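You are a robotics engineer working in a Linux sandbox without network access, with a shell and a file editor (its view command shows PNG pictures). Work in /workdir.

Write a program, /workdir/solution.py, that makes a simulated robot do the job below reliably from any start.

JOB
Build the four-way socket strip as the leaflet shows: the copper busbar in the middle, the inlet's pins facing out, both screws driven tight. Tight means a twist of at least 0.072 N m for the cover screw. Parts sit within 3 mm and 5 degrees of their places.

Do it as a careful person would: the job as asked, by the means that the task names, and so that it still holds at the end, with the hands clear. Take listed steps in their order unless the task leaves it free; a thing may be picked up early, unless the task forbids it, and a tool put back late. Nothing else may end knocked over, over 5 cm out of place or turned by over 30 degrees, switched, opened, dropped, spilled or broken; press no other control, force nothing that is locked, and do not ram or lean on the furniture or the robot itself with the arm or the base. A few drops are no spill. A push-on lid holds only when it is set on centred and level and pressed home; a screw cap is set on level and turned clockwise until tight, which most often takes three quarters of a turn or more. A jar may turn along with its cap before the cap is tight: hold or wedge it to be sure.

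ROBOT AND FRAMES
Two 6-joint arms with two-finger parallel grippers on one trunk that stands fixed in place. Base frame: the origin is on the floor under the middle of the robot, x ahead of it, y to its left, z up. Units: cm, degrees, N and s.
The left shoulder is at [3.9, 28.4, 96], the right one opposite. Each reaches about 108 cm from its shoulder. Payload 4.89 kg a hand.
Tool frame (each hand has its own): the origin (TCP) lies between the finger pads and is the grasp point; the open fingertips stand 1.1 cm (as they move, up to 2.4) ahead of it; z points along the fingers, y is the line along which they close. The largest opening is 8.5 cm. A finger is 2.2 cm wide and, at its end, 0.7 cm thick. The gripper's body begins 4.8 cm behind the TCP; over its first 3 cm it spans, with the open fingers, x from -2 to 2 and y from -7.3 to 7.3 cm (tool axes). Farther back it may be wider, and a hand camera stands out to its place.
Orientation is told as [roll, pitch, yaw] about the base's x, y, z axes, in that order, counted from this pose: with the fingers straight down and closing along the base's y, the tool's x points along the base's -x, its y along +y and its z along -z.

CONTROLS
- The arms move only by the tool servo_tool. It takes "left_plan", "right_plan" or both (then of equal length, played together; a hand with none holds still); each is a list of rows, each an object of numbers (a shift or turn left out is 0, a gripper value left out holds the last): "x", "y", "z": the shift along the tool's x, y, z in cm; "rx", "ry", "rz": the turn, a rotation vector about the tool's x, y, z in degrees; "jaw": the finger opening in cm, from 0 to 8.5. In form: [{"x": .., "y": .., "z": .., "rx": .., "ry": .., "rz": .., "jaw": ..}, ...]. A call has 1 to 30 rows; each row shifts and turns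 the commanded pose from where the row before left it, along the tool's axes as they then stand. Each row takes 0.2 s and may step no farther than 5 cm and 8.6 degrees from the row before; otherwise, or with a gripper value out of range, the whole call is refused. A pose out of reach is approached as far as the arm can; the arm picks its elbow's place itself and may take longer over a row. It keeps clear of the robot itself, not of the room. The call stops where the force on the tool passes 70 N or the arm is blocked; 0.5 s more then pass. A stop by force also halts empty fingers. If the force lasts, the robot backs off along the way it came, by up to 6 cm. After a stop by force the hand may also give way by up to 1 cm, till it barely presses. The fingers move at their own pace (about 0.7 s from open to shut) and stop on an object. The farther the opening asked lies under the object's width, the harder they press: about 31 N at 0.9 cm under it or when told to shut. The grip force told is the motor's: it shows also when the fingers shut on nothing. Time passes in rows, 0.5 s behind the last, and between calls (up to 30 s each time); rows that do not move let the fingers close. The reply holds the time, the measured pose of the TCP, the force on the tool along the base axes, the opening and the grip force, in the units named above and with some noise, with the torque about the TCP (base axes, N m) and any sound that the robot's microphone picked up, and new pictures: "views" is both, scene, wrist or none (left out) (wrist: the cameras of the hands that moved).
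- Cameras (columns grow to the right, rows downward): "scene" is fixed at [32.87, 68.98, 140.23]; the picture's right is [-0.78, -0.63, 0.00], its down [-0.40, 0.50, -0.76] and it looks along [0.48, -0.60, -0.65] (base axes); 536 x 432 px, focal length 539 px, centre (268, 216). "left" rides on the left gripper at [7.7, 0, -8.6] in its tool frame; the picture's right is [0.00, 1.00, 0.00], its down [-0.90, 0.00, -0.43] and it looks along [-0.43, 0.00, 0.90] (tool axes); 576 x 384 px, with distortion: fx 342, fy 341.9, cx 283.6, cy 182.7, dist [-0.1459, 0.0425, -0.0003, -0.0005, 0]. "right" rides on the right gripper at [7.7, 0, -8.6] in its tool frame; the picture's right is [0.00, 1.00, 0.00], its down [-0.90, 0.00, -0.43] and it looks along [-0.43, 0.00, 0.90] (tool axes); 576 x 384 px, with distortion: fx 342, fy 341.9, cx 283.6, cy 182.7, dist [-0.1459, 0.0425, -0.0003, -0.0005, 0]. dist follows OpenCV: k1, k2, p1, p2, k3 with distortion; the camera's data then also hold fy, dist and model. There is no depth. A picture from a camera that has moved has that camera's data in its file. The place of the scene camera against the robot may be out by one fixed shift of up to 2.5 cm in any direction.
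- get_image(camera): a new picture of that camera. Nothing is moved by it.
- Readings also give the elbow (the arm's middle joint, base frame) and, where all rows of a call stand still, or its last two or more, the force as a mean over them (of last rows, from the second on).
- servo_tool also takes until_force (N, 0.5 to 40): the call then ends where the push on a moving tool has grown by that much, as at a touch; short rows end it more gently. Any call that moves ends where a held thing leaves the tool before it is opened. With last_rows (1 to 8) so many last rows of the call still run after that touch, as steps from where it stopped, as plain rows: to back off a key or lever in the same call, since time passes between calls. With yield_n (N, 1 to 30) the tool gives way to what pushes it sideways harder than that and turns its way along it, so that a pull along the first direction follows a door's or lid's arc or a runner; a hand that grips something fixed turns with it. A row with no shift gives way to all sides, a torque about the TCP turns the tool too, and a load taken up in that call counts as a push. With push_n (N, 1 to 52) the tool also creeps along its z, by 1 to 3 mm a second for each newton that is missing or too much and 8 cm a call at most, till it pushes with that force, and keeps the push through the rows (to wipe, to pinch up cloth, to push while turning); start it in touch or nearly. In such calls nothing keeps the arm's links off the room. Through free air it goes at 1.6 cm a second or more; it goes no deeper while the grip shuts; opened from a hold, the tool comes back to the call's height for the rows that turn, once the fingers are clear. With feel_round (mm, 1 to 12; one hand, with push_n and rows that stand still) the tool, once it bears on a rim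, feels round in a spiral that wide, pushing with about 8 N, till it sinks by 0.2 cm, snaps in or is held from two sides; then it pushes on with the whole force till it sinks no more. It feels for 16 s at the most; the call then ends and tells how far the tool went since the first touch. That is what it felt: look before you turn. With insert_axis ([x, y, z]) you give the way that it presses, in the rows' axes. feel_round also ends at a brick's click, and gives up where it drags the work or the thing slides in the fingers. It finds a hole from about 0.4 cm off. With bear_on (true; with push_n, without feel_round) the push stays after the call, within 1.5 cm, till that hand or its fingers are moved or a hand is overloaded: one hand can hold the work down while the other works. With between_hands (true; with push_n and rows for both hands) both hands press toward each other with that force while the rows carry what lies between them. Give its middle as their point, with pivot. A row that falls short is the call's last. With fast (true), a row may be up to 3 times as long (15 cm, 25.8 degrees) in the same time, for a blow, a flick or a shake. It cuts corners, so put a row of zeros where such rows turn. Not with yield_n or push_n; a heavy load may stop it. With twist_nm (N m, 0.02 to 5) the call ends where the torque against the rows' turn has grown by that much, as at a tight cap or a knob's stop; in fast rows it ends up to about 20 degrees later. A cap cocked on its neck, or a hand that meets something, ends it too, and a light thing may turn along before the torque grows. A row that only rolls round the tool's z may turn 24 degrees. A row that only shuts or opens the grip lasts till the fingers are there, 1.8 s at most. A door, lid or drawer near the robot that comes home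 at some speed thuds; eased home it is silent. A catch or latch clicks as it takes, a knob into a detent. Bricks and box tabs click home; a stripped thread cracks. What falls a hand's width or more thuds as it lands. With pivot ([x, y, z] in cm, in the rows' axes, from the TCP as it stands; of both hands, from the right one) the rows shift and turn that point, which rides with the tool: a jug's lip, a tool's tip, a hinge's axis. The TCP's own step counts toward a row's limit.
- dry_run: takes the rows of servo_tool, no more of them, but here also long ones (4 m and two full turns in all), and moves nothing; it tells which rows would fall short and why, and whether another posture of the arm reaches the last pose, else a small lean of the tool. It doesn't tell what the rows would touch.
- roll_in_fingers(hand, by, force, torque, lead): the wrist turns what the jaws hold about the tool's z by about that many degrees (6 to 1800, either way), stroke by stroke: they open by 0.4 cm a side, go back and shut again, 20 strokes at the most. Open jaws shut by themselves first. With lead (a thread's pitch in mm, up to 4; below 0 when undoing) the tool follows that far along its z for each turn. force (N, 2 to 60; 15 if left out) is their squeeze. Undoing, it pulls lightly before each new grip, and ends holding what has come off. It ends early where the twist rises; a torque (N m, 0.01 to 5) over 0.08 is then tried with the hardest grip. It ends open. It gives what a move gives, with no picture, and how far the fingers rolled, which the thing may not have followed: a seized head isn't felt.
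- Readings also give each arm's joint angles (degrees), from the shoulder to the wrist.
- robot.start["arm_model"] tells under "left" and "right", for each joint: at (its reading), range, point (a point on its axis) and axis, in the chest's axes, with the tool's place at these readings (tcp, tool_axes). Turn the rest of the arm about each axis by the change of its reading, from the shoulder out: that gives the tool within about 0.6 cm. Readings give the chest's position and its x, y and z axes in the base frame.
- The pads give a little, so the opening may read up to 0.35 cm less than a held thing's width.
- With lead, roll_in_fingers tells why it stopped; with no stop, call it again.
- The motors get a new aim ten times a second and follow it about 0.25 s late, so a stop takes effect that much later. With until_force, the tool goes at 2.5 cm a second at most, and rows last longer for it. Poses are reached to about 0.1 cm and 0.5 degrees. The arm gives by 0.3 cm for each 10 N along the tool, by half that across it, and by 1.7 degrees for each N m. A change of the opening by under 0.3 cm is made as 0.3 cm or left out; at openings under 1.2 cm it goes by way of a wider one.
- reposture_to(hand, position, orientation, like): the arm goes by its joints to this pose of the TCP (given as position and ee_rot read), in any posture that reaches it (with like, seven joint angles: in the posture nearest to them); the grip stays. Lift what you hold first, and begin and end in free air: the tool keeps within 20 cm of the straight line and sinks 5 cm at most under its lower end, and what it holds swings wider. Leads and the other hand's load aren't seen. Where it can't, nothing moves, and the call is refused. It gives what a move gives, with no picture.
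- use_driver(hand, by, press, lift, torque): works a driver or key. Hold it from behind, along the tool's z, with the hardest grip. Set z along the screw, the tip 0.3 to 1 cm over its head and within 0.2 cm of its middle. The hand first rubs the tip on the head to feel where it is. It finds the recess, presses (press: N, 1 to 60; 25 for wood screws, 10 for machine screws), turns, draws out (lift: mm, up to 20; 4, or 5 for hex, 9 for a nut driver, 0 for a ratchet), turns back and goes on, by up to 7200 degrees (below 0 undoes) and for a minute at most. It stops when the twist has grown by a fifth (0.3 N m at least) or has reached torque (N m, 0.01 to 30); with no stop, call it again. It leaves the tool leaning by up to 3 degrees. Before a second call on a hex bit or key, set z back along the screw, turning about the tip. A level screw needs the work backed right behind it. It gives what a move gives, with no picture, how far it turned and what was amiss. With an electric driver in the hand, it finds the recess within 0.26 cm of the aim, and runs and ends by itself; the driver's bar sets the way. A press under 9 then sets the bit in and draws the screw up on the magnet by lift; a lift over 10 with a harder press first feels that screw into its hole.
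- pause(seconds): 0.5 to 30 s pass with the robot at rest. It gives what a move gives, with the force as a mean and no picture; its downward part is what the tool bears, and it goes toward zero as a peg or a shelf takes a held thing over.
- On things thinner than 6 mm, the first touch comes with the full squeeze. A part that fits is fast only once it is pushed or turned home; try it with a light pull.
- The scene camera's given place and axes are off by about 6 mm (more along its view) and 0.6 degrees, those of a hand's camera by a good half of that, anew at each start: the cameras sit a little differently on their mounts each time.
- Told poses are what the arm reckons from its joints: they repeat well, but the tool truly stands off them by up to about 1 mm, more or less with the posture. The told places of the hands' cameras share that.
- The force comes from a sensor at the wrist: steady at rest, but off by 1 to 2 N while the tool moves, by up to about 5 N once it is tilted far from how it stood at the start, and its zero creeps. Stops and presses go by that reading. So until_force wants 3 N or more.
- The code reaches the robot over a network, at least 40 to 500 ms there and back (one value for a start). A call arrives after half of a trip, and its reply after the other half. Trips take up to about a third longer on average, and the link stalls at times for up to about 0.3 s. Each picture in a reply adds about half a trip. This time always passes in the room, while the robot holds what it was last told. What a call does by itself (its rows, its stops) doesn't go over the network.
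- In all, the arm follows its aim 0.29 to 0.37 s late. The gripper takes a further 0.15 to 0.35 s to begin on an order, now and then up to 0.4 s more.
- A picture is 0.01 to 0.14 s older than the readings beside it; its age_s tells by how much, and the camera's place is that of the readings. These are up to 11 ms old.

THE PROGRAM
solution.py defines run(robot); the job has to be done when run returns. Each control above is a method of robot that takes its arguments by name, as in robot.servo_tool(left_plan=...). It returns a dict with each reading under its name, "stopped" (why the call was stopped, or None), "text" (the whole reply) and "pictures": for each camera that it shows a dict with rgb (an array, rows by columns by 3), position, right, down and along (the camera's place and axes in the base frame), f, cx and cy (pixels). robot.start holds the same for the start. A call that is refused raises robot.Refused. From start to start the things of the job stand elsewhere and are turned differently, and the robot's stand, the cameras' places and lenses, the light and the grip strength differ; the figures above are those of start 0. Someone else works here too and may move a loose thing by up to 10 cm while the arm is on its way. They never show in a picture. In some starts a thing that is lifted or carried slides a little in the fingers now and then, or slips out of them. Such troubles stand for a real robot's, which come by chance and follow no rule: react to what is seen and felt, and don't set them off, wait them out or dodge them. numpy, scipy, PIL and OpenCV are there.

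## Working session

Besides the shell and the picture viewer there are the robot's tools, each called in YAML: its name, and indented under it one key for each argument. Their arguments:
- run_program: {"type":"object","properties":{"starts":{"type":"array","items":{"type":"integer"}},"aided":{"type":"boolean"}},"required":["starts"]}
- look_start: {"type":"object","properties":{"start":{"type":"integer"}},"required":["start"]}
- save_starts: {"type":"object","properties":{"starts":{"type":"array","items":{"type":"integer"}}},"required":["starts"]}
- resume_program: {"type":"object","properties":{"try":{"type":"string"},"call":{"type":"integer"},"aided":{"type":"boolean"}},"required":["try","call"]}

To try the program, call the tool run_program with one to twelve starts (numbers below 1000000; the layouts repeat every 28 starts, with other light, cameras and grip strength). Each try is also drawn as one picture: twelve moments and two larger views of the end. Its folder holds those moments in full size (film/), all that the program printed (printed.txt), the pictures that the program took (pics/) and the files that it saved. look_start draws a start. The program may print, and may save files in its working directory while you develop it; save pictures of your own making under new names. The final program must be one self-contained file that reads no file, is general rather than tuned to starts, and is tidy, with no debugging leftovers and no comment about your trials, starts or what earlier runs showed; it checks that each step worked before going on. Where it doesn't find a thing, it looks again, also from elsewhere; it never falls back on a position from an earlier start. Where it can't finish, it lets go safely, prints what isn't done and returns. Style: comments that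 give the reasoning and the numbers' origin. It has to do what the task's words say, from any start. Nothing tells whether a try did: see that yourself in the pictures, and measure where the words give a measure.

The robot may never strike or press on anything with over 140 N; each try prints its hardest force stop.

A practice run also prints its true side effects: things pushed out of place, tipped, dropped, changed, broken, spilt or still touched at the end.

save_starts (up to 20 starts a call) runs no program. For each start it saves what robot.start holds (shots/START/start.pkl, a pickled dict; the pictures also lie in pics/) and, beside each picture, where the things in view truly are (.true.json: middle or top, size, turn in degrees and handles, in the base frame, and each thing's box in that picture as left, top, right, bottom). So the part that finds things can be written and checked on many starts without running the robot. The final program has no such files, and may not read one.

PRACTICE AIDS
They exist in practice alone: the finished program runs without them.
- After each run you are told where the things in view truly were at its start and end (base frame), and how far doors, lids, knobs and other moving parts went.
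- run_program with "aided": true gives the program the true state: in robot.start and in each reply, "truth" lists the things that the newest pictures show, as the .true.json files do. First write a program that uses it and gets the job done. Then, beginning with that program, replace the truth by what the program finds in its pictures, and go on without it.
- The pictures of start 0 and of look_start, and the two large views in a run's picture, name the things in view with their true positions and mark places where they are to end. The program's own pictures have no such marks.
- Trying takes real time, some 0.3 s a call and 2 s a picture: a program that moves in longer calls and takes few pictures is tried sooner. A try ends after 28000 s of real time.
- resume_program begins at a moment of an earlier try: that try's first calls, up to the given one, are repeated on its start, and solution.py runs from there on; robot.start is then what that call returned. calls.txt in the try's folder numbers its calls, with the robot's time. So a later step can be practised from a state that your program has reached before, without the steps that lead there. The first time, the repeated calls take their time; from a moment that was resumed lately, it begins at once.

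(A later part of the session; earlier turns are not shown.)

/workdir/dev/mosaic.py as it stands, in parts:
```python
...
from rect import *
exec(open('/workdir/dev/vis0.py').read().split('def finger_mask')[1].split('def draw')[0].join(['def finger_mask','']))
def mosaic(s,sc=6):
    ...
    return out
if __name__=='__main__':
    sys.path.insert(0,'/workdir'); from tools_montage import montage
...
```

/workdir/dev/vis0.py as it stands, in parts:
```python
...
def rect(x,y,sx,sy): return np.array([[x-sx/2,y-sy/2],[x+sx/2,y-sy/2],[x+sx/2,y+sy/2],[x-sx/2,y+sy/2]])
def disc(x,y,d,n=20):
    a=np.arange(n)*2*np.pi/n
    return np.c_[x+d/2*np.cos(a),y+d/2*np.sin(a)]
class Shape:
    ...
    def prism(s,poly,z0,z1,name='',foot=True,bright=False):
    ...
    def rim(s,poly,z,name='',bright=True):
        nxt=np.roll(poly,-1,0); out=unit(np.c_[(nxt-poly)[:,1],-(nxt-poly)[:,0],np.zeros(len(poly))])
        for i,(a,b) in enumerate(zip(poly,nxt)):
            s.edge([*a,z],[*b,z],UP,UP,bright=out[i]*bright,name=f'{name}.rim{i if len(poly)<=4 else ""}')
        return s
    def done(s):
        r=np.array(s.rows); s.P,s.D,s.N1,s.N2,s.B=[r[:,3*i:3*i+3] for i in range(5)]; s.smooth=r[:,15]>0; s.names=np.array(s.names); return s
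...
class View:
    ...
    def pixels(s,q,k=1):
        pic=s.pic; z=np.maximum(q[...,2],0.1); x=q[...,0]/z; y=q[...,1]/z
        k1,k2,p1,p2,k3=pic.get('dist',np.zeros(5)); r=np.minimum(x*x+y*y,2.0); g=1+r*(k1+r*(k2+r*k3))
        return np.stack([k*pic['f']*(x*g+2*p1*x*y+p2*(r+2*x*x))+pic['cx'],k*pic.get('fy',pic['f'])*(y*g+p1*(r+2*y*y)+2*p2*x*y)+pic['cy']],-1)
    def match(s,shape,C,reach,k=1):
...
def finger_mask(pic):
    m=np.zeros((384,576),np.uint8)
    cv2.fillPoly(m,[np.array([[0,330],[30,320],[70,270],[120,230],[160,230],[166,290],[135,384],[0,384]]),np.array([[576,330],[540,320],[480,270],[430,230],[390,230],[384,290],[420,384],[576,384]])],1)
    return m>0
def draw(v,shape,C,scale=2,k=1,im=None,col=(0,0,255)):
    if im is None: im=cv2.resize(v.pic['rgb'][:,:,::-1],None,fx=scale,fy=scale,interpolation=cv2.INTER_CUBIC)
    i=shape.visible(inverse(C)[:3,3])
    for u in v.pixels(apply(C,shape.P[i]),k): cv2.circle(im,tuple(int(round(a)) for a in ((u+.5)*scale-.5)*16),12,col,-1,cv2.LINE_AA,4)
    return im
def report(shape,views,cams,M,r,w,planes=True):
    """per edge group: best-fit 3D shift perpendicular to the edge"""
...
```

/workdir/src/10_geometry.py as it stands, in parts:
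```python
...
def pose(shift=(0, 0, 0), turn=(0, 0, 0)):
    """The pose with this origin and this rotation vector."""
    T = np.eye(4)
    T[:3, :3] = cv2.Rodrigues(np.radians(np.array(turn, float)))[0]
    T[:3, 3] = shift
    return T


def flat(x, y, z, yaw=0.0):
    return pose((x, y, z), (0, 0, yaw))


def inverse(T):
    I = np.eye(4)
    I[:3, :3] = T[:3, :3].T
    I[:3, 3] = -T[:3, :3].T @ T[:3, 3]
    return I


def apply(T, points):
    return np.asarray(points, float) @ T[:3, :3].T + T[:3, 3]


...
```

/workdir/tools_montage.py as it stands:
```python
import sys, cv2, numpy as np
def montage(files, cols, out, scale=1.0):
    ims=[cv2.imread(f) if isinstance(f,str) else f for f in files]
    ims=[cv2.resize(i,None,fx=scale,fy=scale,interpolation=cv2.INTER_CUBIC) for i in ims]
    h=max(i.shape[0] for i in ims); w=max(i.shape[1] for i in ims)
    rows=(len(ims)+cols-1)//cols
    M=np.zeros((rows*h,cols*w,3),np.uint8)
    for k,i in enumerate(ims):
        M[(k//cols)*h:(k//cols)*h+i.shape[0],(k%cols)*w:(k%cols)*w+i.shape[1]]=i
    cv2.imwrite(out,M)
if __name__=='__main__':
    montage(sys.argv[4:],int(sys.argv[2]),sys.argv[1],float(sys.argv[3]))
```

run_program:
  starts: [0]

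```text
start 0: the program ran to its end; ended at 240 s after 146 calls; force stops 0; side effects: none; picture: runs/010_start0/film.png
truly, at the start (base frame, cm): strip base middle [76.9, 6.6, 75.7], turned -95.0 degrees; brass busbar middle [64.5, 37.6, 75.2], turned -92.0 degrees; copper busbar middle [85.8, 28.8, 74.8], turned 176.0 degrees; brass busbar middle [68.1, 37.6, 75.2], turned -92.0 degrees; socket insert middle [80.8, 46.0, 75.1], turned 136.0 degrees; safety shutter middle [67.9, -41.9, 74.5], turned -32.0 degrees; socket insert middle [84.9, 36.0, 75.1], turned 180.0 degrees; safety shutter middle [62.6, 7.9, 74.5], turned -84.0 degrees; socket insert middle [68.8, 16.4, 75.1], turned 10.0 degrees; safety shutter middle [105.0, -25.4, 74.5], turned -93.0 degrees; socket insert middle [94.5, 35.2, 75.1], turned -29.0 degrees; safety shutter middle [76.5, -22.0, 74.5], turned -64.0 degrees; power inlet middle [69.5, -35.9, 75.2], turned -32.0 degrees; overload cutout middle [81.6, -24.0, 75.8], turned 178.0 degrees; surge block middle [62.7, -6.9, 75.1], turned 127.0 degrees; rocker unit middle [61.2, -27.6, 75.9], turned -62.0 degrees
truly, at the end (base frame, cm): strip base middle [76.9, 6.6, 75.7], turned -95.0 degrees; brass busbar middle [64.5, 37.6, 75.2], turned -92.0 degrees; copper busbar middle [85.8, 28.8, 74.8], turned 176.0 degrees; brass busbar middle [68.1, 37.6, 75.2], turned -92.0 degrees; socket insert middle [80.8, 46.0, 75.1], turned 136.0 degrees; safety shutter middle [67.9, -41.9, 74.5], turned -32.0 degrees; socket insert middle [84.9, 36.0, 75.1], turned 180.0 degrees; safety shutter middle [62.6, 7.9, 74.5], turned -84.0 degrees; socket insert middle [68.8, 16.4, 75.1], turned 10.0 degrees; safety shutter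 middle [105.0, -25.4, 74.5], turned -93.0 degrees; socket insert middle [94.5, 35.2, 75.1], turned -29.0 degrees; safety shutter middle [76.5, -22.0, 74.5], turned -64.0 degrees; power inlet middle [69.5, -35.9, 75.2], turned -32.0 degrees; overload cutout middle [81.6, -24.0, 75.8], turned 178.0 degrees; surge block middle [62.7, -6.9, 75.1], turned 127.0 degrees; rocker unit middle [61.2, -27.6, 75.9], turned -62.0 degrees
s far along as the tool got 109.6
touch 3 3.0 [69.05 -1.96 76.34] [ 0.3 -0.1  0.7] [69.05 -1.96 76.35] [0.3 0.  0.3] stopped in row 13 (right hand): the force on the tool changed by as much as was asked; the commanded pose now lies on the row's line, as far along as the tool got 119.5
touch 4 4.0 [68.97 -2.02 76.24] [-0.2  0.1  0.4] [68.97 -2.02 76.24] [-0.4 -0.1 -0.2] stopped in row 16 (right hand): the force on the tool changed by as much as was asked; the commanded pose now lies on the row's line, as far along as the tool got 129.9
touch 5 5.0 [69.03 -2.07 76.08] [-0.3  0.6  0.8] [69.03 -2.06 76.08] [-0.4  0.7  0.2] stopped in row 18 (right hand): the force on the tool changed by as much as was asked; the commanded pose now lies on the row's line, as far along as the tool got 140.7
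touch 6 6.0 [69.01 -1.92 75.86] [-0.5  0.5  0.3] [69.01 -1.91 75.86] [-0.8  0.6 -0.2] stopped in row 21 (right hand): the force on the tool changed by as much as was asked; the commanded pose now lies on the row's line, as far along as the tool got 152.2
touch 7 7.0 [68.97 -2.04 75.62] [ 0.6 -0.5  0.9] [68.96 -2.04 75.62] [ 0.3 -0.4  0.4] stopped in row 24 (right hand): the force on the tool changed by as much as was asked; the commanded pose now lies on the row's line, as far along as the tool got 164.2
touch 8.5 8.52 [68.99 -1.95 75.08] [-0.2 -0.2  1.5] [68.99 -1.95 75.09] [-0.3 -0.2  1.1] stopped in row 29 (right hand): the force on the tool changed by as much as was asked; the commanded pose now lies on the row's line, as far along as the tool got 176.8
ramp 0 [[0.2, -1.0, -0.3], [-0.1, -1.1, -0.3], [0.3, -0.3, -0.3], [0.0, -0.4, -0.1], [-0.3, -0.4, -0.1], [-0.6, -0.4, -0.1], [0.6, -0.8, -0.1], [0.3, -0.8, -0.1], [0.6, -0.8, -0.1], [0.9, -0.8, -0.1], [0.0, -0.4, -0.2], [0.4, -0.5, -0.3], [0.7, -0.5, -0.3], [1.0, -0.5, -0.3], [-0.3, -0.4, -0.1], [0.1, -0.4, -0.1]]
ramp 1 [[0.1, -0.7, -0.1], [0.1, -1.0, -0.1], [0.5, 0.1, -0.5], [0.5, -0.6, -0.4], [0.4, -0.9, -0.4], [-0.2, -0.6, -0.3], [-0.2, -0.9, -0.2], [0.5, -0.3, -0.2], [0.5, -0.1, -0.1], [-0.2, -0.6, -0.1], [-0.2, -0.4, -0.1], [0.1, -0.6, -0.1], [0.1, -0.2, -0.1], [0.1, 0.1, -0.1], [0.1, 0.4, -0.1], [0.2, -0.9, -0.3]]
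ramp 2 [[0.1, -0.8, -0.7], [0.0, -0.9, 0.3], [0.0, -0.9, -0.1], [0.0, -0.9, -0.3], [0.0, -0.9, -0.6], [0.0, -0.7, 0.1], [0.0, -0.7, -0.2], [0.0, -0.7, -0.5], [0.0, -0.7, -0.2], [0.0, -0.7, 0.1], [0.0, -0.7, 0.4], [0.0, -0.8, -0.5], [0.0, -0.8, -0.1], [0.0, -0.8, 0.2], [0.2, -0.6, -0.5], [0.2, -0.6, -0.1]]
```

```bash
cd /workdir/runs/010_start0; head -14 printed.txt | cut -c1-330; python3 ../../tools_montage.py ../../tmp/m.png 3 1.0 drv_0.png drv_1.png drv_2.png blk_0.png cov_0.png cov_1.png cov_2.png cov_3.png hand_side.png hand_8.5.png hand_4.png hand_0.png
```

```text
8.5 8.52 [ 65.96 -11.95  88.04]
6 6.04 [ 65.96 -11.95  88.04]
4 4.04 [ 65.96 -11.95  88.04]
2 2.04 [ 65.96 -11.95  88.04]
0 0.0 [ 65.96 -11.95  88.04]
touch 0 0.0 [68.92 -1.95 76.37] [1.  0.2 0.2] [68.92 -1.95 76.37] [ 1.   0.2 -0.2] stopped in row 16 (right hand): the force on the tool changed by as much as was asked; the commanded pose now lies on the row's line, as far along as the tool got 89.9
: [35.31, -29.32, 123.99]
right joints allow a turn about the tool's z of: [150.0, -190.0]

touch 1 1.0 [69.05 -1.98 76.4 ] [0.5 0.  0. ] [69.05 -1.98 76.4 ] [ 0.2  0.  -0.5] stopped in row 13 (right hand): the force on the tool changed by as much as was asked; the commanded pose now lies on the row's line, as far along as the tool got 99.6
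touch 2 2.0 [68.96 -2.02 76.39] [-0.1  0.5  0.7] [68.96 -2.02 76.39] [-0.1  0.4  0.1] stopped in row 14 (right hand): the force on the tool changed by as much as was asked; the commanded pose now lies on the row's line, as far along as the tool got 109.6
touch 3 3.0 [69.05 -1.96 76.34] [ 0.3 -0.1  0.7] [69.05 -1.96 76.35] [0.3 0.  0.3] stopped in row 13 (right hand): the force on the tool changed by as much as was asked; the commanded pose now lies on the row's line, as far along as the tool got 119.5
touch 4 4.0 [68.97 -2.02 76.24] [-0.2  0.1  0.4] [68.97 -2.02 76.24] [-0.4 -0.1 -0.2] stopped in row 16 (right hand): the force on the tool changed by as much as was asked; the commanded pose now lies on the row's line, as far along as the tool got 129.9
touch 5 5.0 [69.03 -2.07 76.08] [-0.3  0.6  0.8] [69.03 -2.06 76.08] [-0.4  0.7  0.2] stopped in row 18 (right hand): the force on the tool changed by as much as was asked; the commanded pose now lies on the row's line, as far along as the tool got 140.7
```

View /workdir/tmp/m.png

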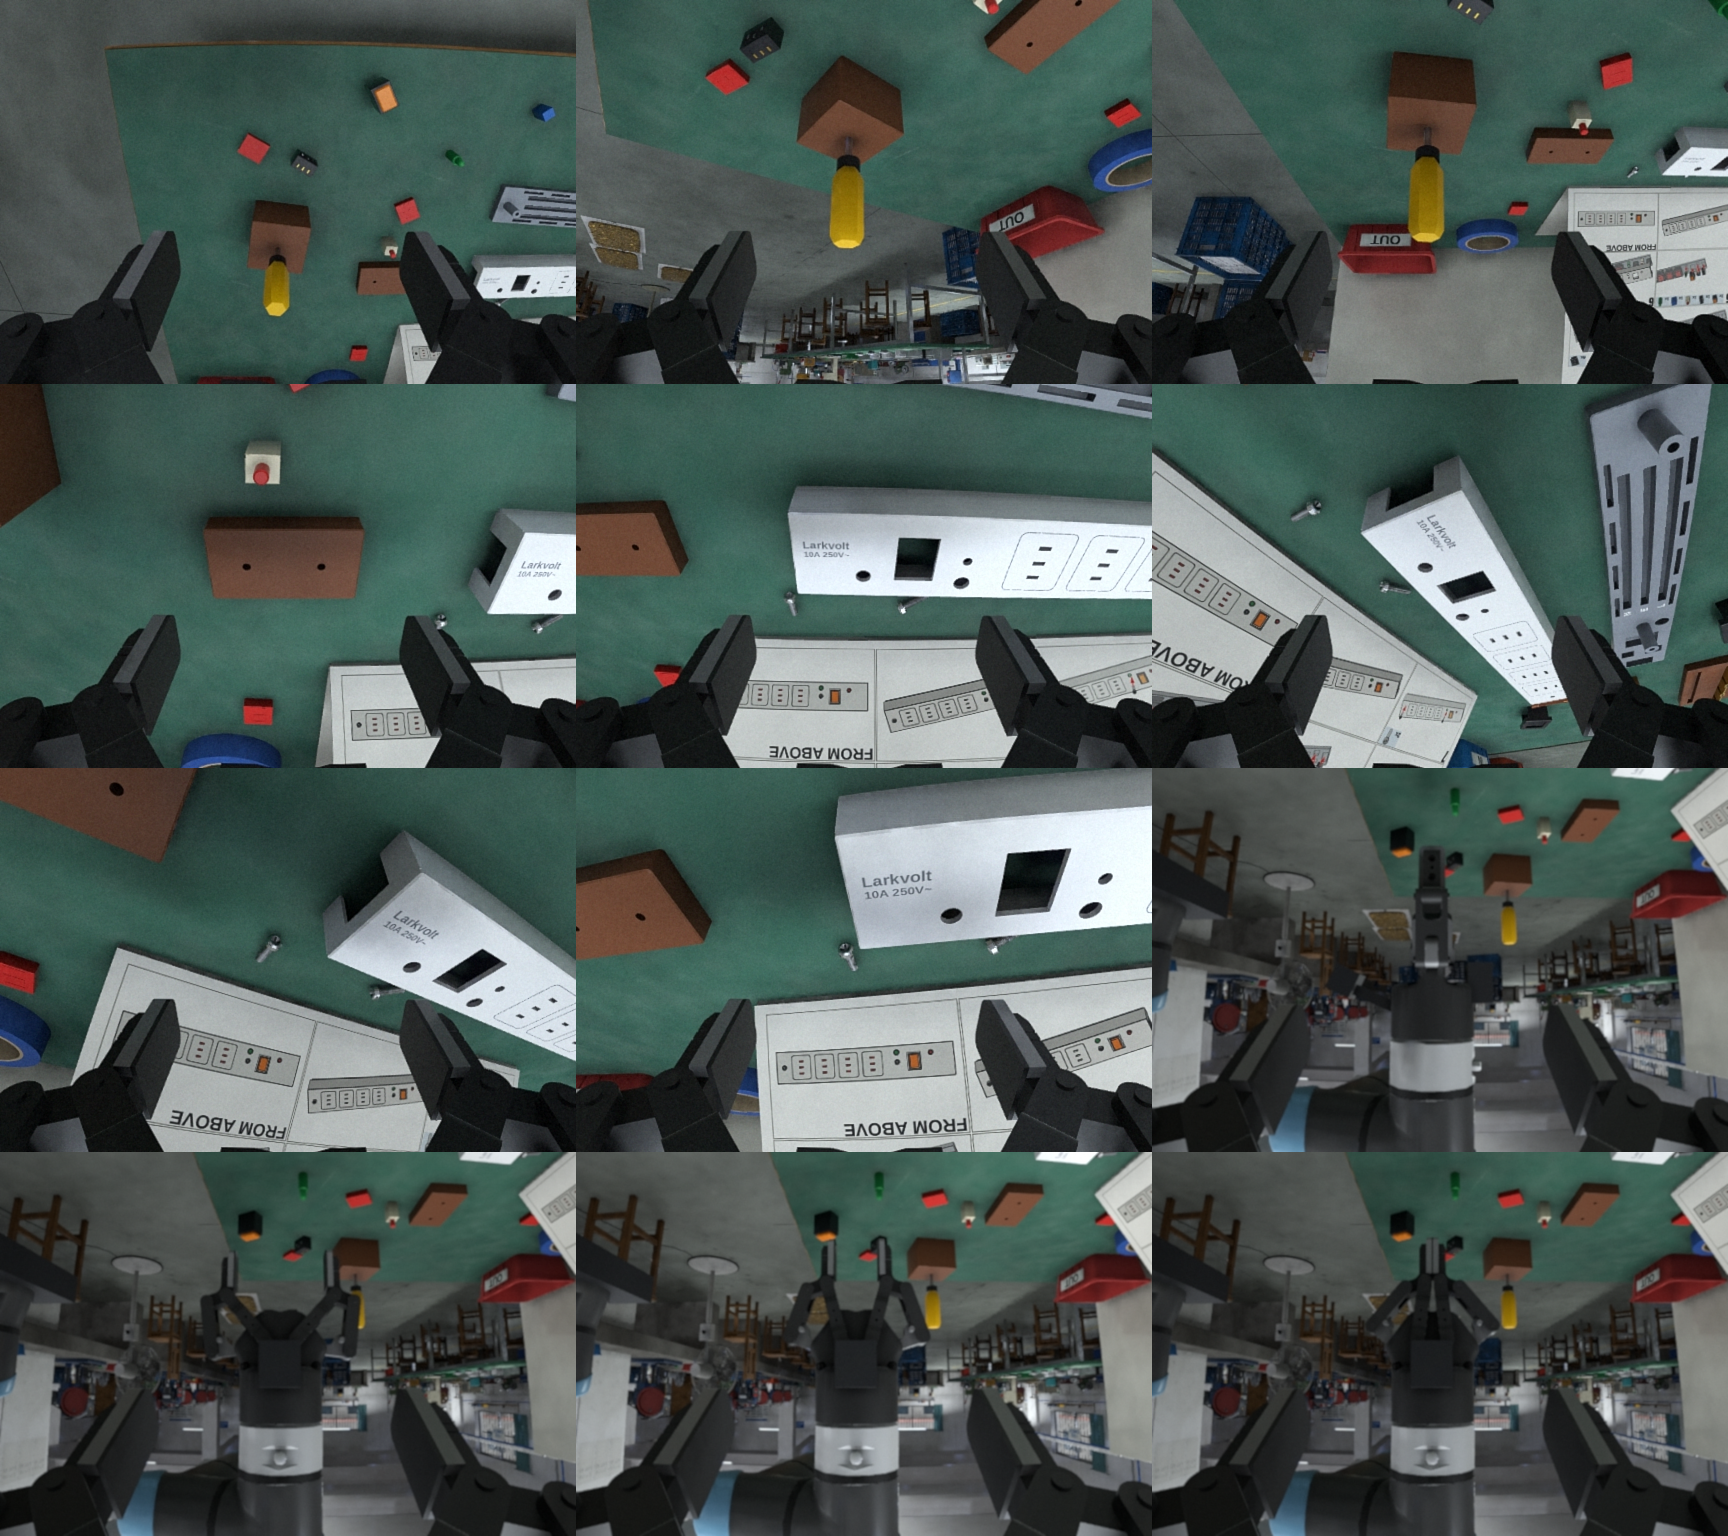

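```bash
cd /workdir
cat > dev/cal1.py <<'E'
exec(open('/workdir/dev/vis0.py').read())
def V(f):
    pic=pickle.load(open(f'/workdir/runs/{f}.pkl','rb'))['pic']; return View(pic,finger_mask(pic))
cover=Shape().prism(rect(0,0,32,5.4),0,3,'cover').rim(rect(-9.2,0,2.3,3.1),3,'win')
for nm,x,y,d in (('hb',-12.2,-1.3,.8),('hl',-6.2,-1.7,.9),('hs',-6.2,0,.5),('hs2',14.8,0,.5)): cover.rim(disc(x,y,d),3,nm)
for j,x in enumerate((-1.8,2.6)):
    for k,y in enumerate((-1.1,0,1.1)): cover.rim(rect(x,y,.7,.25),3,f'sl{j}{k}')
cover.done()
objs=[('inlet',Shape(.1).prism(rect(0,0,1.6,2.8),0,2.4,'b').done(),(69.5,-35.9,-32),[f'005_start0/inlet_{k}' for k in range(4)]),
('cut',Shape(.1).prism(rect(0,0,1.4,1.6),0,2.7,'b').prism(disc(0,0,.64),2.7,3.7,'btn').done(),(81.6,-24,178),[f'005_start0/cut_{k}' for k in range(4)]),
('shut',Shape(.1).prism(rect(0,0,2.6,3),0,.9,'b').done(),(76.5,-22,-64),[f'005_start0/shut_{k}' for k in range(2)]),
('surge',Shape(.1).prism(rect(0,0,1.4,1.2),0,2.2,'b').done(),(62.7,-6.9,127),[f'005_start0/surge_{k}' for k in range(2)]),
('lens',Shape(.1).prism(disc(0,0,1.16),0,2.3,'b').prism(disc(0,0,.8),2.3,3.3,'tip',foot=False).done(),(68.6,-17.5,0),[f'005_start0/lens_{k}' for k in range(4)]),
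('rock',Shape(.1).prism(rect(0,0,2.2,3),0,3.1,'b').prism(rect(0,0,1.7,2.5),3.1,3.7,'key').done(),(61.2,-27.6,-62),['005_start0/rock_1','005_start0/shut_3','010_start0/drv_0']),
('cover',cover,(88,6.1,88),[f'010_start0/cov_{k}' for k in range(4)]+['010_start0/blk_0']),
]
def joint(objs):
    VV=[[V(f) for f in o[3]] for o in objs]; x=np.zeros(6+3*len(objs))
    def C(x,a): 
        D=pose(x[:3],x[3:6]); o=objs[a][2]; y=x[6+3*a:9+3*a]
        return [inverse(v.told@D)@flat(o[0]+y[0],o[1]+y[1],74,o[2]+y[2]) for v in VV[a]]
    sig=np.r_[[.4]*3,[.4]*3,[.05,.05,.5]*len(objs)]
    for reach in (10,8,6,4,3,2,2):
        M=[[v.match(objs[a][1],c,reach) for v,c in zip(VV[a],C(x,a))] for a in range(len(objs))]
        def res1(x,a): return np.concatenate([((v.pixels(apply(c,objs[a][1].P[i]))-t)*n).sum(1) for v,c,(i,t,n,w) in zip(VV[a],C(x,a),M[a])])
        res=lambda x:np.concatenate([res1(x,a) for a in range(len(objs))])
        w0=np.concatenate([m[3] for mm in M for m in mm]); r=res(x); J=np.array([(res(x+e*1e-3)-r)/1e-3 for e in np.eye(len(x))]).T; dx=np.zeros(len(x))
        for it in range(6):
            w=w0/(1+((r+J@dx)/(reach*.25))**2); dx=np.linalg.solve(J.T@(J*w[:,None])+np.diag(1/sig**2),-J.T@(w*r)-x/sig**2)
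        x=x+dx
    print(np.round(x,2)); ims=[]
    for a,o in enumerate(objs):
        rep=report(o[1],VV[a],C(x,a),M[a],res1(x,a),np.concatenate([m[3] for m in M[a]]))
        print(o[0],' '.join(f'{k}:{v[0][0]:.2f},{v[0][1]:.2f}' for k,v in rep.items() if v[1]>8 and not k.startswith('sl')))
        for v,c in list(zip(VV[a],C(x,a)))[:2]:
            im=draw(v,o[1],c,3)
            if o[0]!='cover':
                u=(v.pixels(apply(c,[0,0,1.5]))*3).astype(int); ims.append(im[max(0,u[1]-130):u[1]+130,u[0]-130:u[0]+130])
    return x,ims
if __name__=='__main__':
    x,ims=joint(objs); np.save('/workdir/tmp/calR.npy',x[:6])
    import sys; sys.path.insert(0,'/workdir'); from tools_montage import montage
    montage(ims,6,'/workdir/tmp/m.png')
    from rect import rect as rr
    D=pose(x[:3],x[3:6]); v=V('010_start0/cov_0'); a=rr(v.pic,v.told@D,(88,6.1),88,77,(-17,9),(-3.5,3.5),60)
    v=V('005_start0/base_3'); b=rr(v.pic,v.told@pose((.363,.088,.12),(-.135,.046,.136)),(88,6.1),88,77,(-9,17),(-3.5,3.5),60)
    cv2.imwrite('/workdir/tmp/m2.png',np.vstack([cv2.imread('/workdir/tmp/m.png'),a[:,:1560],b[:,:1560]]))
E
cd dev; python3 cal1.py
```

```text
[-0.19  0.34 -0.45  0.42 -0.2  -0.77  0.11 -0.1   0.66  0.03 -0.04 -0.1
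  0.1  -0.08  0.45  0.07 -0.02  0.29  0.13 -0.05 -0.02  0.07 -0.03  0.36
 -0.   -0.17 -0.06]
inlet b.top0:-0.01,-0.00 b.side0:-0.01,-0.00 b.top1:0.00,-0.06 b.top2:-0.00,-0.02 b.top3:-0.01,-0.07 b.foot3:-0.04,0.07 b.side3:-0.01,0.00 b.foot2:-0.14,0.00 b.side2:-0.26,-0.00 b.foot0:-0.16,0.00 b.side1:-0.01,0.00
cut b.top0:0.00,-0.11 b.top1:0.00,-0.12 b.foot1:-0.07,0.04 b.side1:-0.01,-0.00 b.top2:-0.01,-0.11 b.side2:-0.01,-0.00 b.top3:-0.01,-0.10 btn.top:0.03,-0.06 btn.foot:0.01,-0.02 btn.side:0.03,0.00 b.side0:0.05,0.00 b.side3:0.00,0.00
shut b.top0:-0.01,0.09 b.foot0:-0.08,0.00 b.side0:-0.00,0.00 b.top1:-0.06,0.05 b.top2:-0.05,0.08 b.top3:-0.00,0.02 b.foot3:-0.11,0.00
surge b.top0:-0.01,0.01 b.top1:-0.02,-0.04 b.top2:-0.01,0.06 b.foot2:-0.06,0.00 b.side2:-0.01,0.00 b.top3:-0.04,-0.02 b.side3:-0.00,0.00 b.foot1:-0.13,0.00 b.side1:-0.43,-0.00
lens b.top:0.01,0.01 b.foot:-0.01,0.11 b.side:-0.01,-0.00 tip.top:-0.02,0.04 tip.side:-0.02,0.00
rock b.top0:0.00,-0.08 b.side0:-0.02,-0.00 b.top1:-0.02,-0.03 b.top2:-0.01,0.02 b.top3:-0.08,-0.04 b.foot3:0.15,-0.00 b.side3:-0.01,-0.00 key.top0:-0.01,-0.05 key.top1:0.01,0.02 key.top2:0.02,-0.14 key.top3:-0.06,-0.05 key.foot3:0.02,-0.00 b.foot1:0.02,0.02 b.side1:-0.01,0.00 b.foot2:-0.06,0.00 b.side2:0.03,-0.00 key.foot1:-0.12,0.01 key.foot2:0.22,-0.00 b.foot0:0.10,-0.00 key.foot0:-0.16,0.00
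cover cover.top0:0.10,-0.01 cover.top2:0.06,0.06 cover.foot2:0.04,0.06 cover.top3:0.08,0.05 cover.side3:0.11,-0.00 win.rim0:0.14,0.01 win.rim1:0.07,-0.04 win.rim3:-0.06,-0.01 hb.rim:0.01,-0.03 hl.rim:-0.01,0.06 hs.rim:-0.02,0.06 cover.top1:-0.03,-0.00 cover.foot3:0.02,0.02
```

View /workdir/tmp/m2.png

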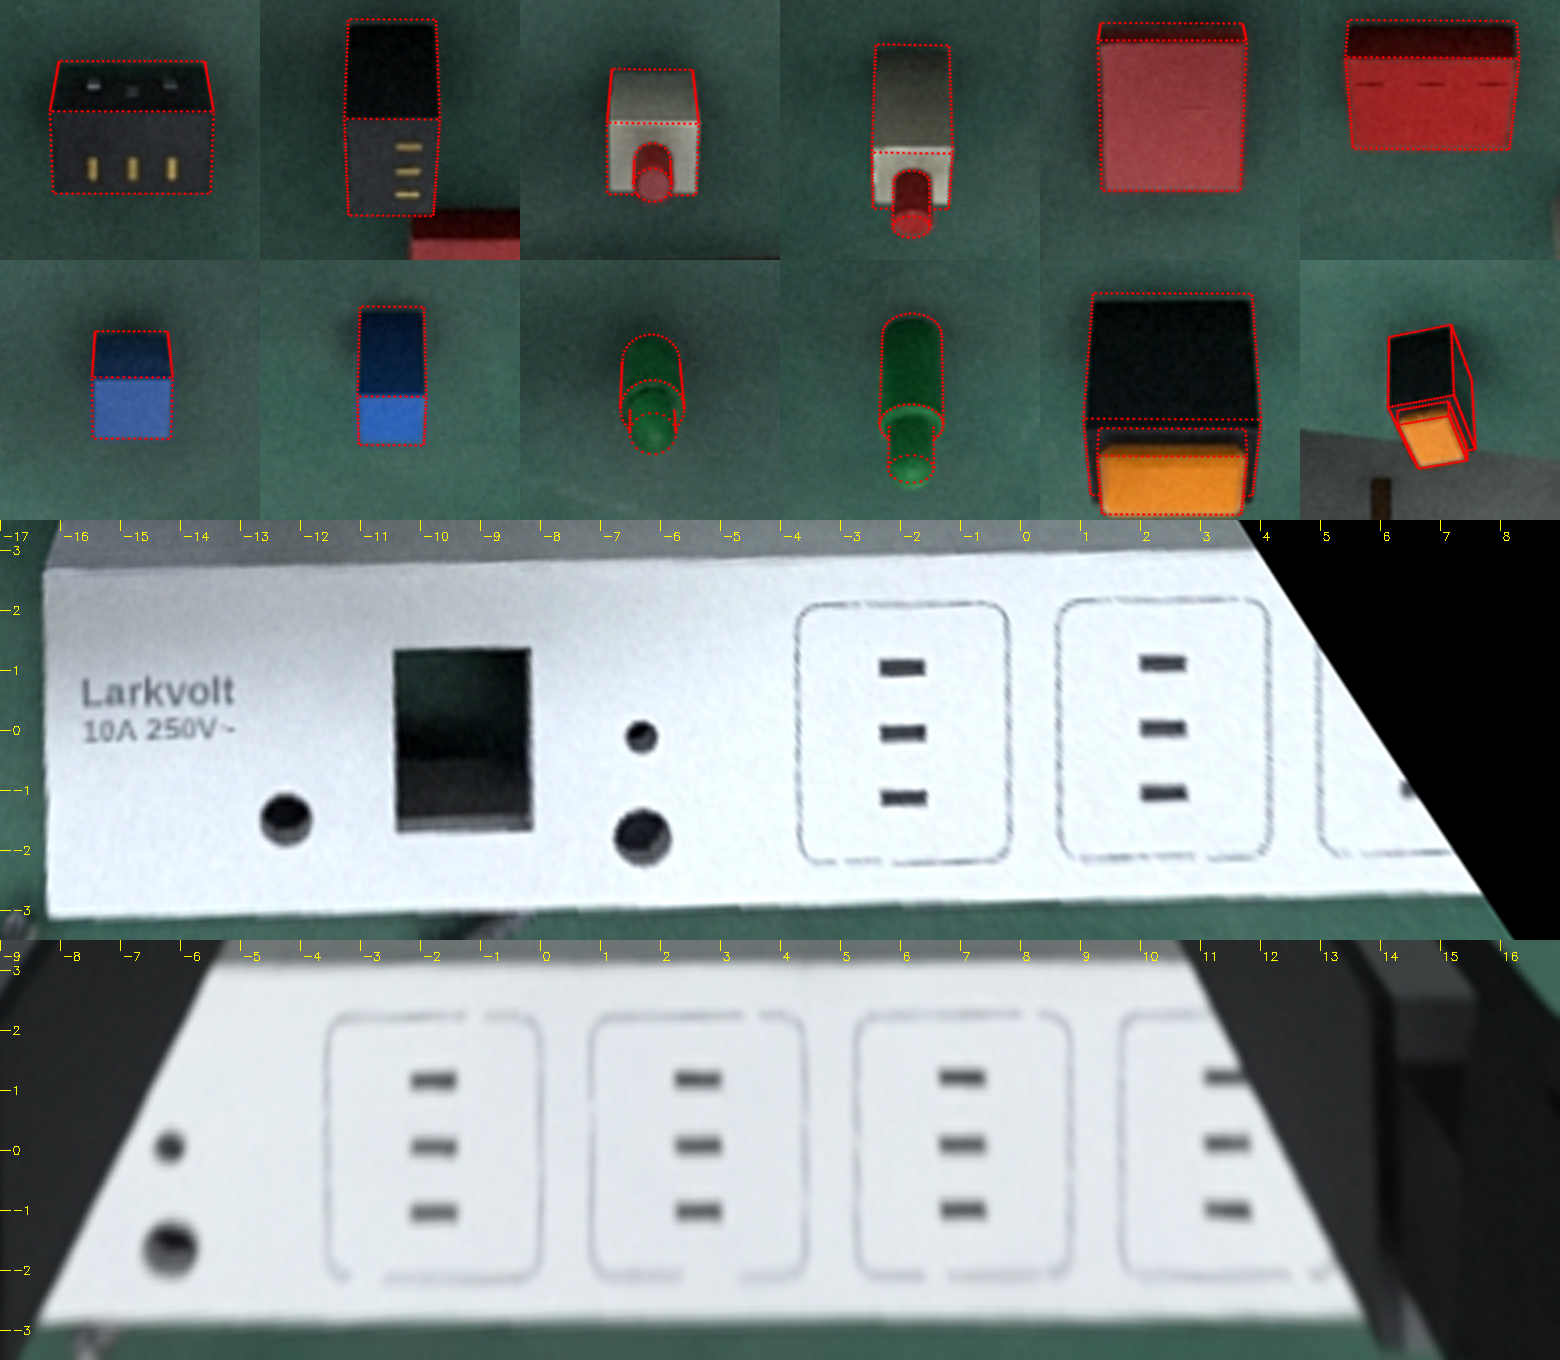

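```bash
cd /workdir; ls; cat src/10_geometry.py; ls dev runs | head -80
```

```text
dev
pics
runs
shots
solution.py
src
start0
survey
tmp
tools_montage.py
import itertools
import math

import cv2
import numpy as np
from scipy import ndimage
from scipy.spatial.transform import Rotation

# ---------------------------------------------------------------------------------------------
# Poses: 4 x 4 matrices, lengths in cm, angles in degrees
# ---------------------------------------------------------------------------------------------

UP = np.array([0.0, 0.0, 1.0])
FINGERS_DOWN = np.diag([-1.0, 1.0, -1.0, 1.0])  # the tool's axes at roll = pitch = yaw = 0


def pose(shift=(0, 0, 0), turn=(0, 0, 0)):
    """The pose with this origin and this rotation vector."""
    T = np.eye(4)
    T[:3, :3] = cv2.Rodrigues(np.radians(np.array(turn, float)))[0]
    T[:3, 3] = shift
    return T


def flat(x, y, z, yaw=0.0):
    return pose((x, y, z), (0, 0, yaw))


def inverse(T):
    I = np.eye(4)
    I[:3, :3] = T[:3, :3].T
    I[:3, 3] = -T[:3, :3].T @ T[:3, 3]
    return I


def apply(T, points):
    return np.asarray(points, float) @ T[:3, :3].T + T[:3, 3]


def shifted(T, by):
    """T moved along the axes of the frame that it is given in."""
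    S = T.copy()
    S[:3, 3] += by
    return S


def rotvec(T):
    return Rotation.from_matrix(T[:3, :3]).as_rotvec(degrees=True)


def yaw_of(T):
    return math.degrees(math.atan2(T[1, 0], T[0, 0]))


def wrap(angle, period=360.0):
    return (angle + period / 2) % period - period / 2


def apart(A, B):
    """Distance and angle between two poses."""
    D = inverse(A) @ B
    return float(np.linalg.norm(D[:3, 3])), float(np.linalg.norm(rotvec(D)))


def unit(v):
    v = np.asarray(v, float)
    return v / np.maximum(np.linalg.norm(v, axis=-1, keepdims=True), 1e-9)

dev:
cal0.py
cal1.py
mosaic.py
rect.py
vis0.py
x1.py
x2.py
x3.py
x4.py
x_common.py

runs:
002_start1
004_start0
005_start0
006_start0
006_start1
006_start2
007_start10
007_start11
007_start12
007_start13
007_start14
007_start3
007_start4
007_start5
007_start6
007_start7
007_start8
007_start9
008_start15
008_start16
008_start17
008_start18
008_start19
008_start20
008_start21
008_start22
008_start23
008_start24
008_start25
008_start26
009_start27
010_start0
```

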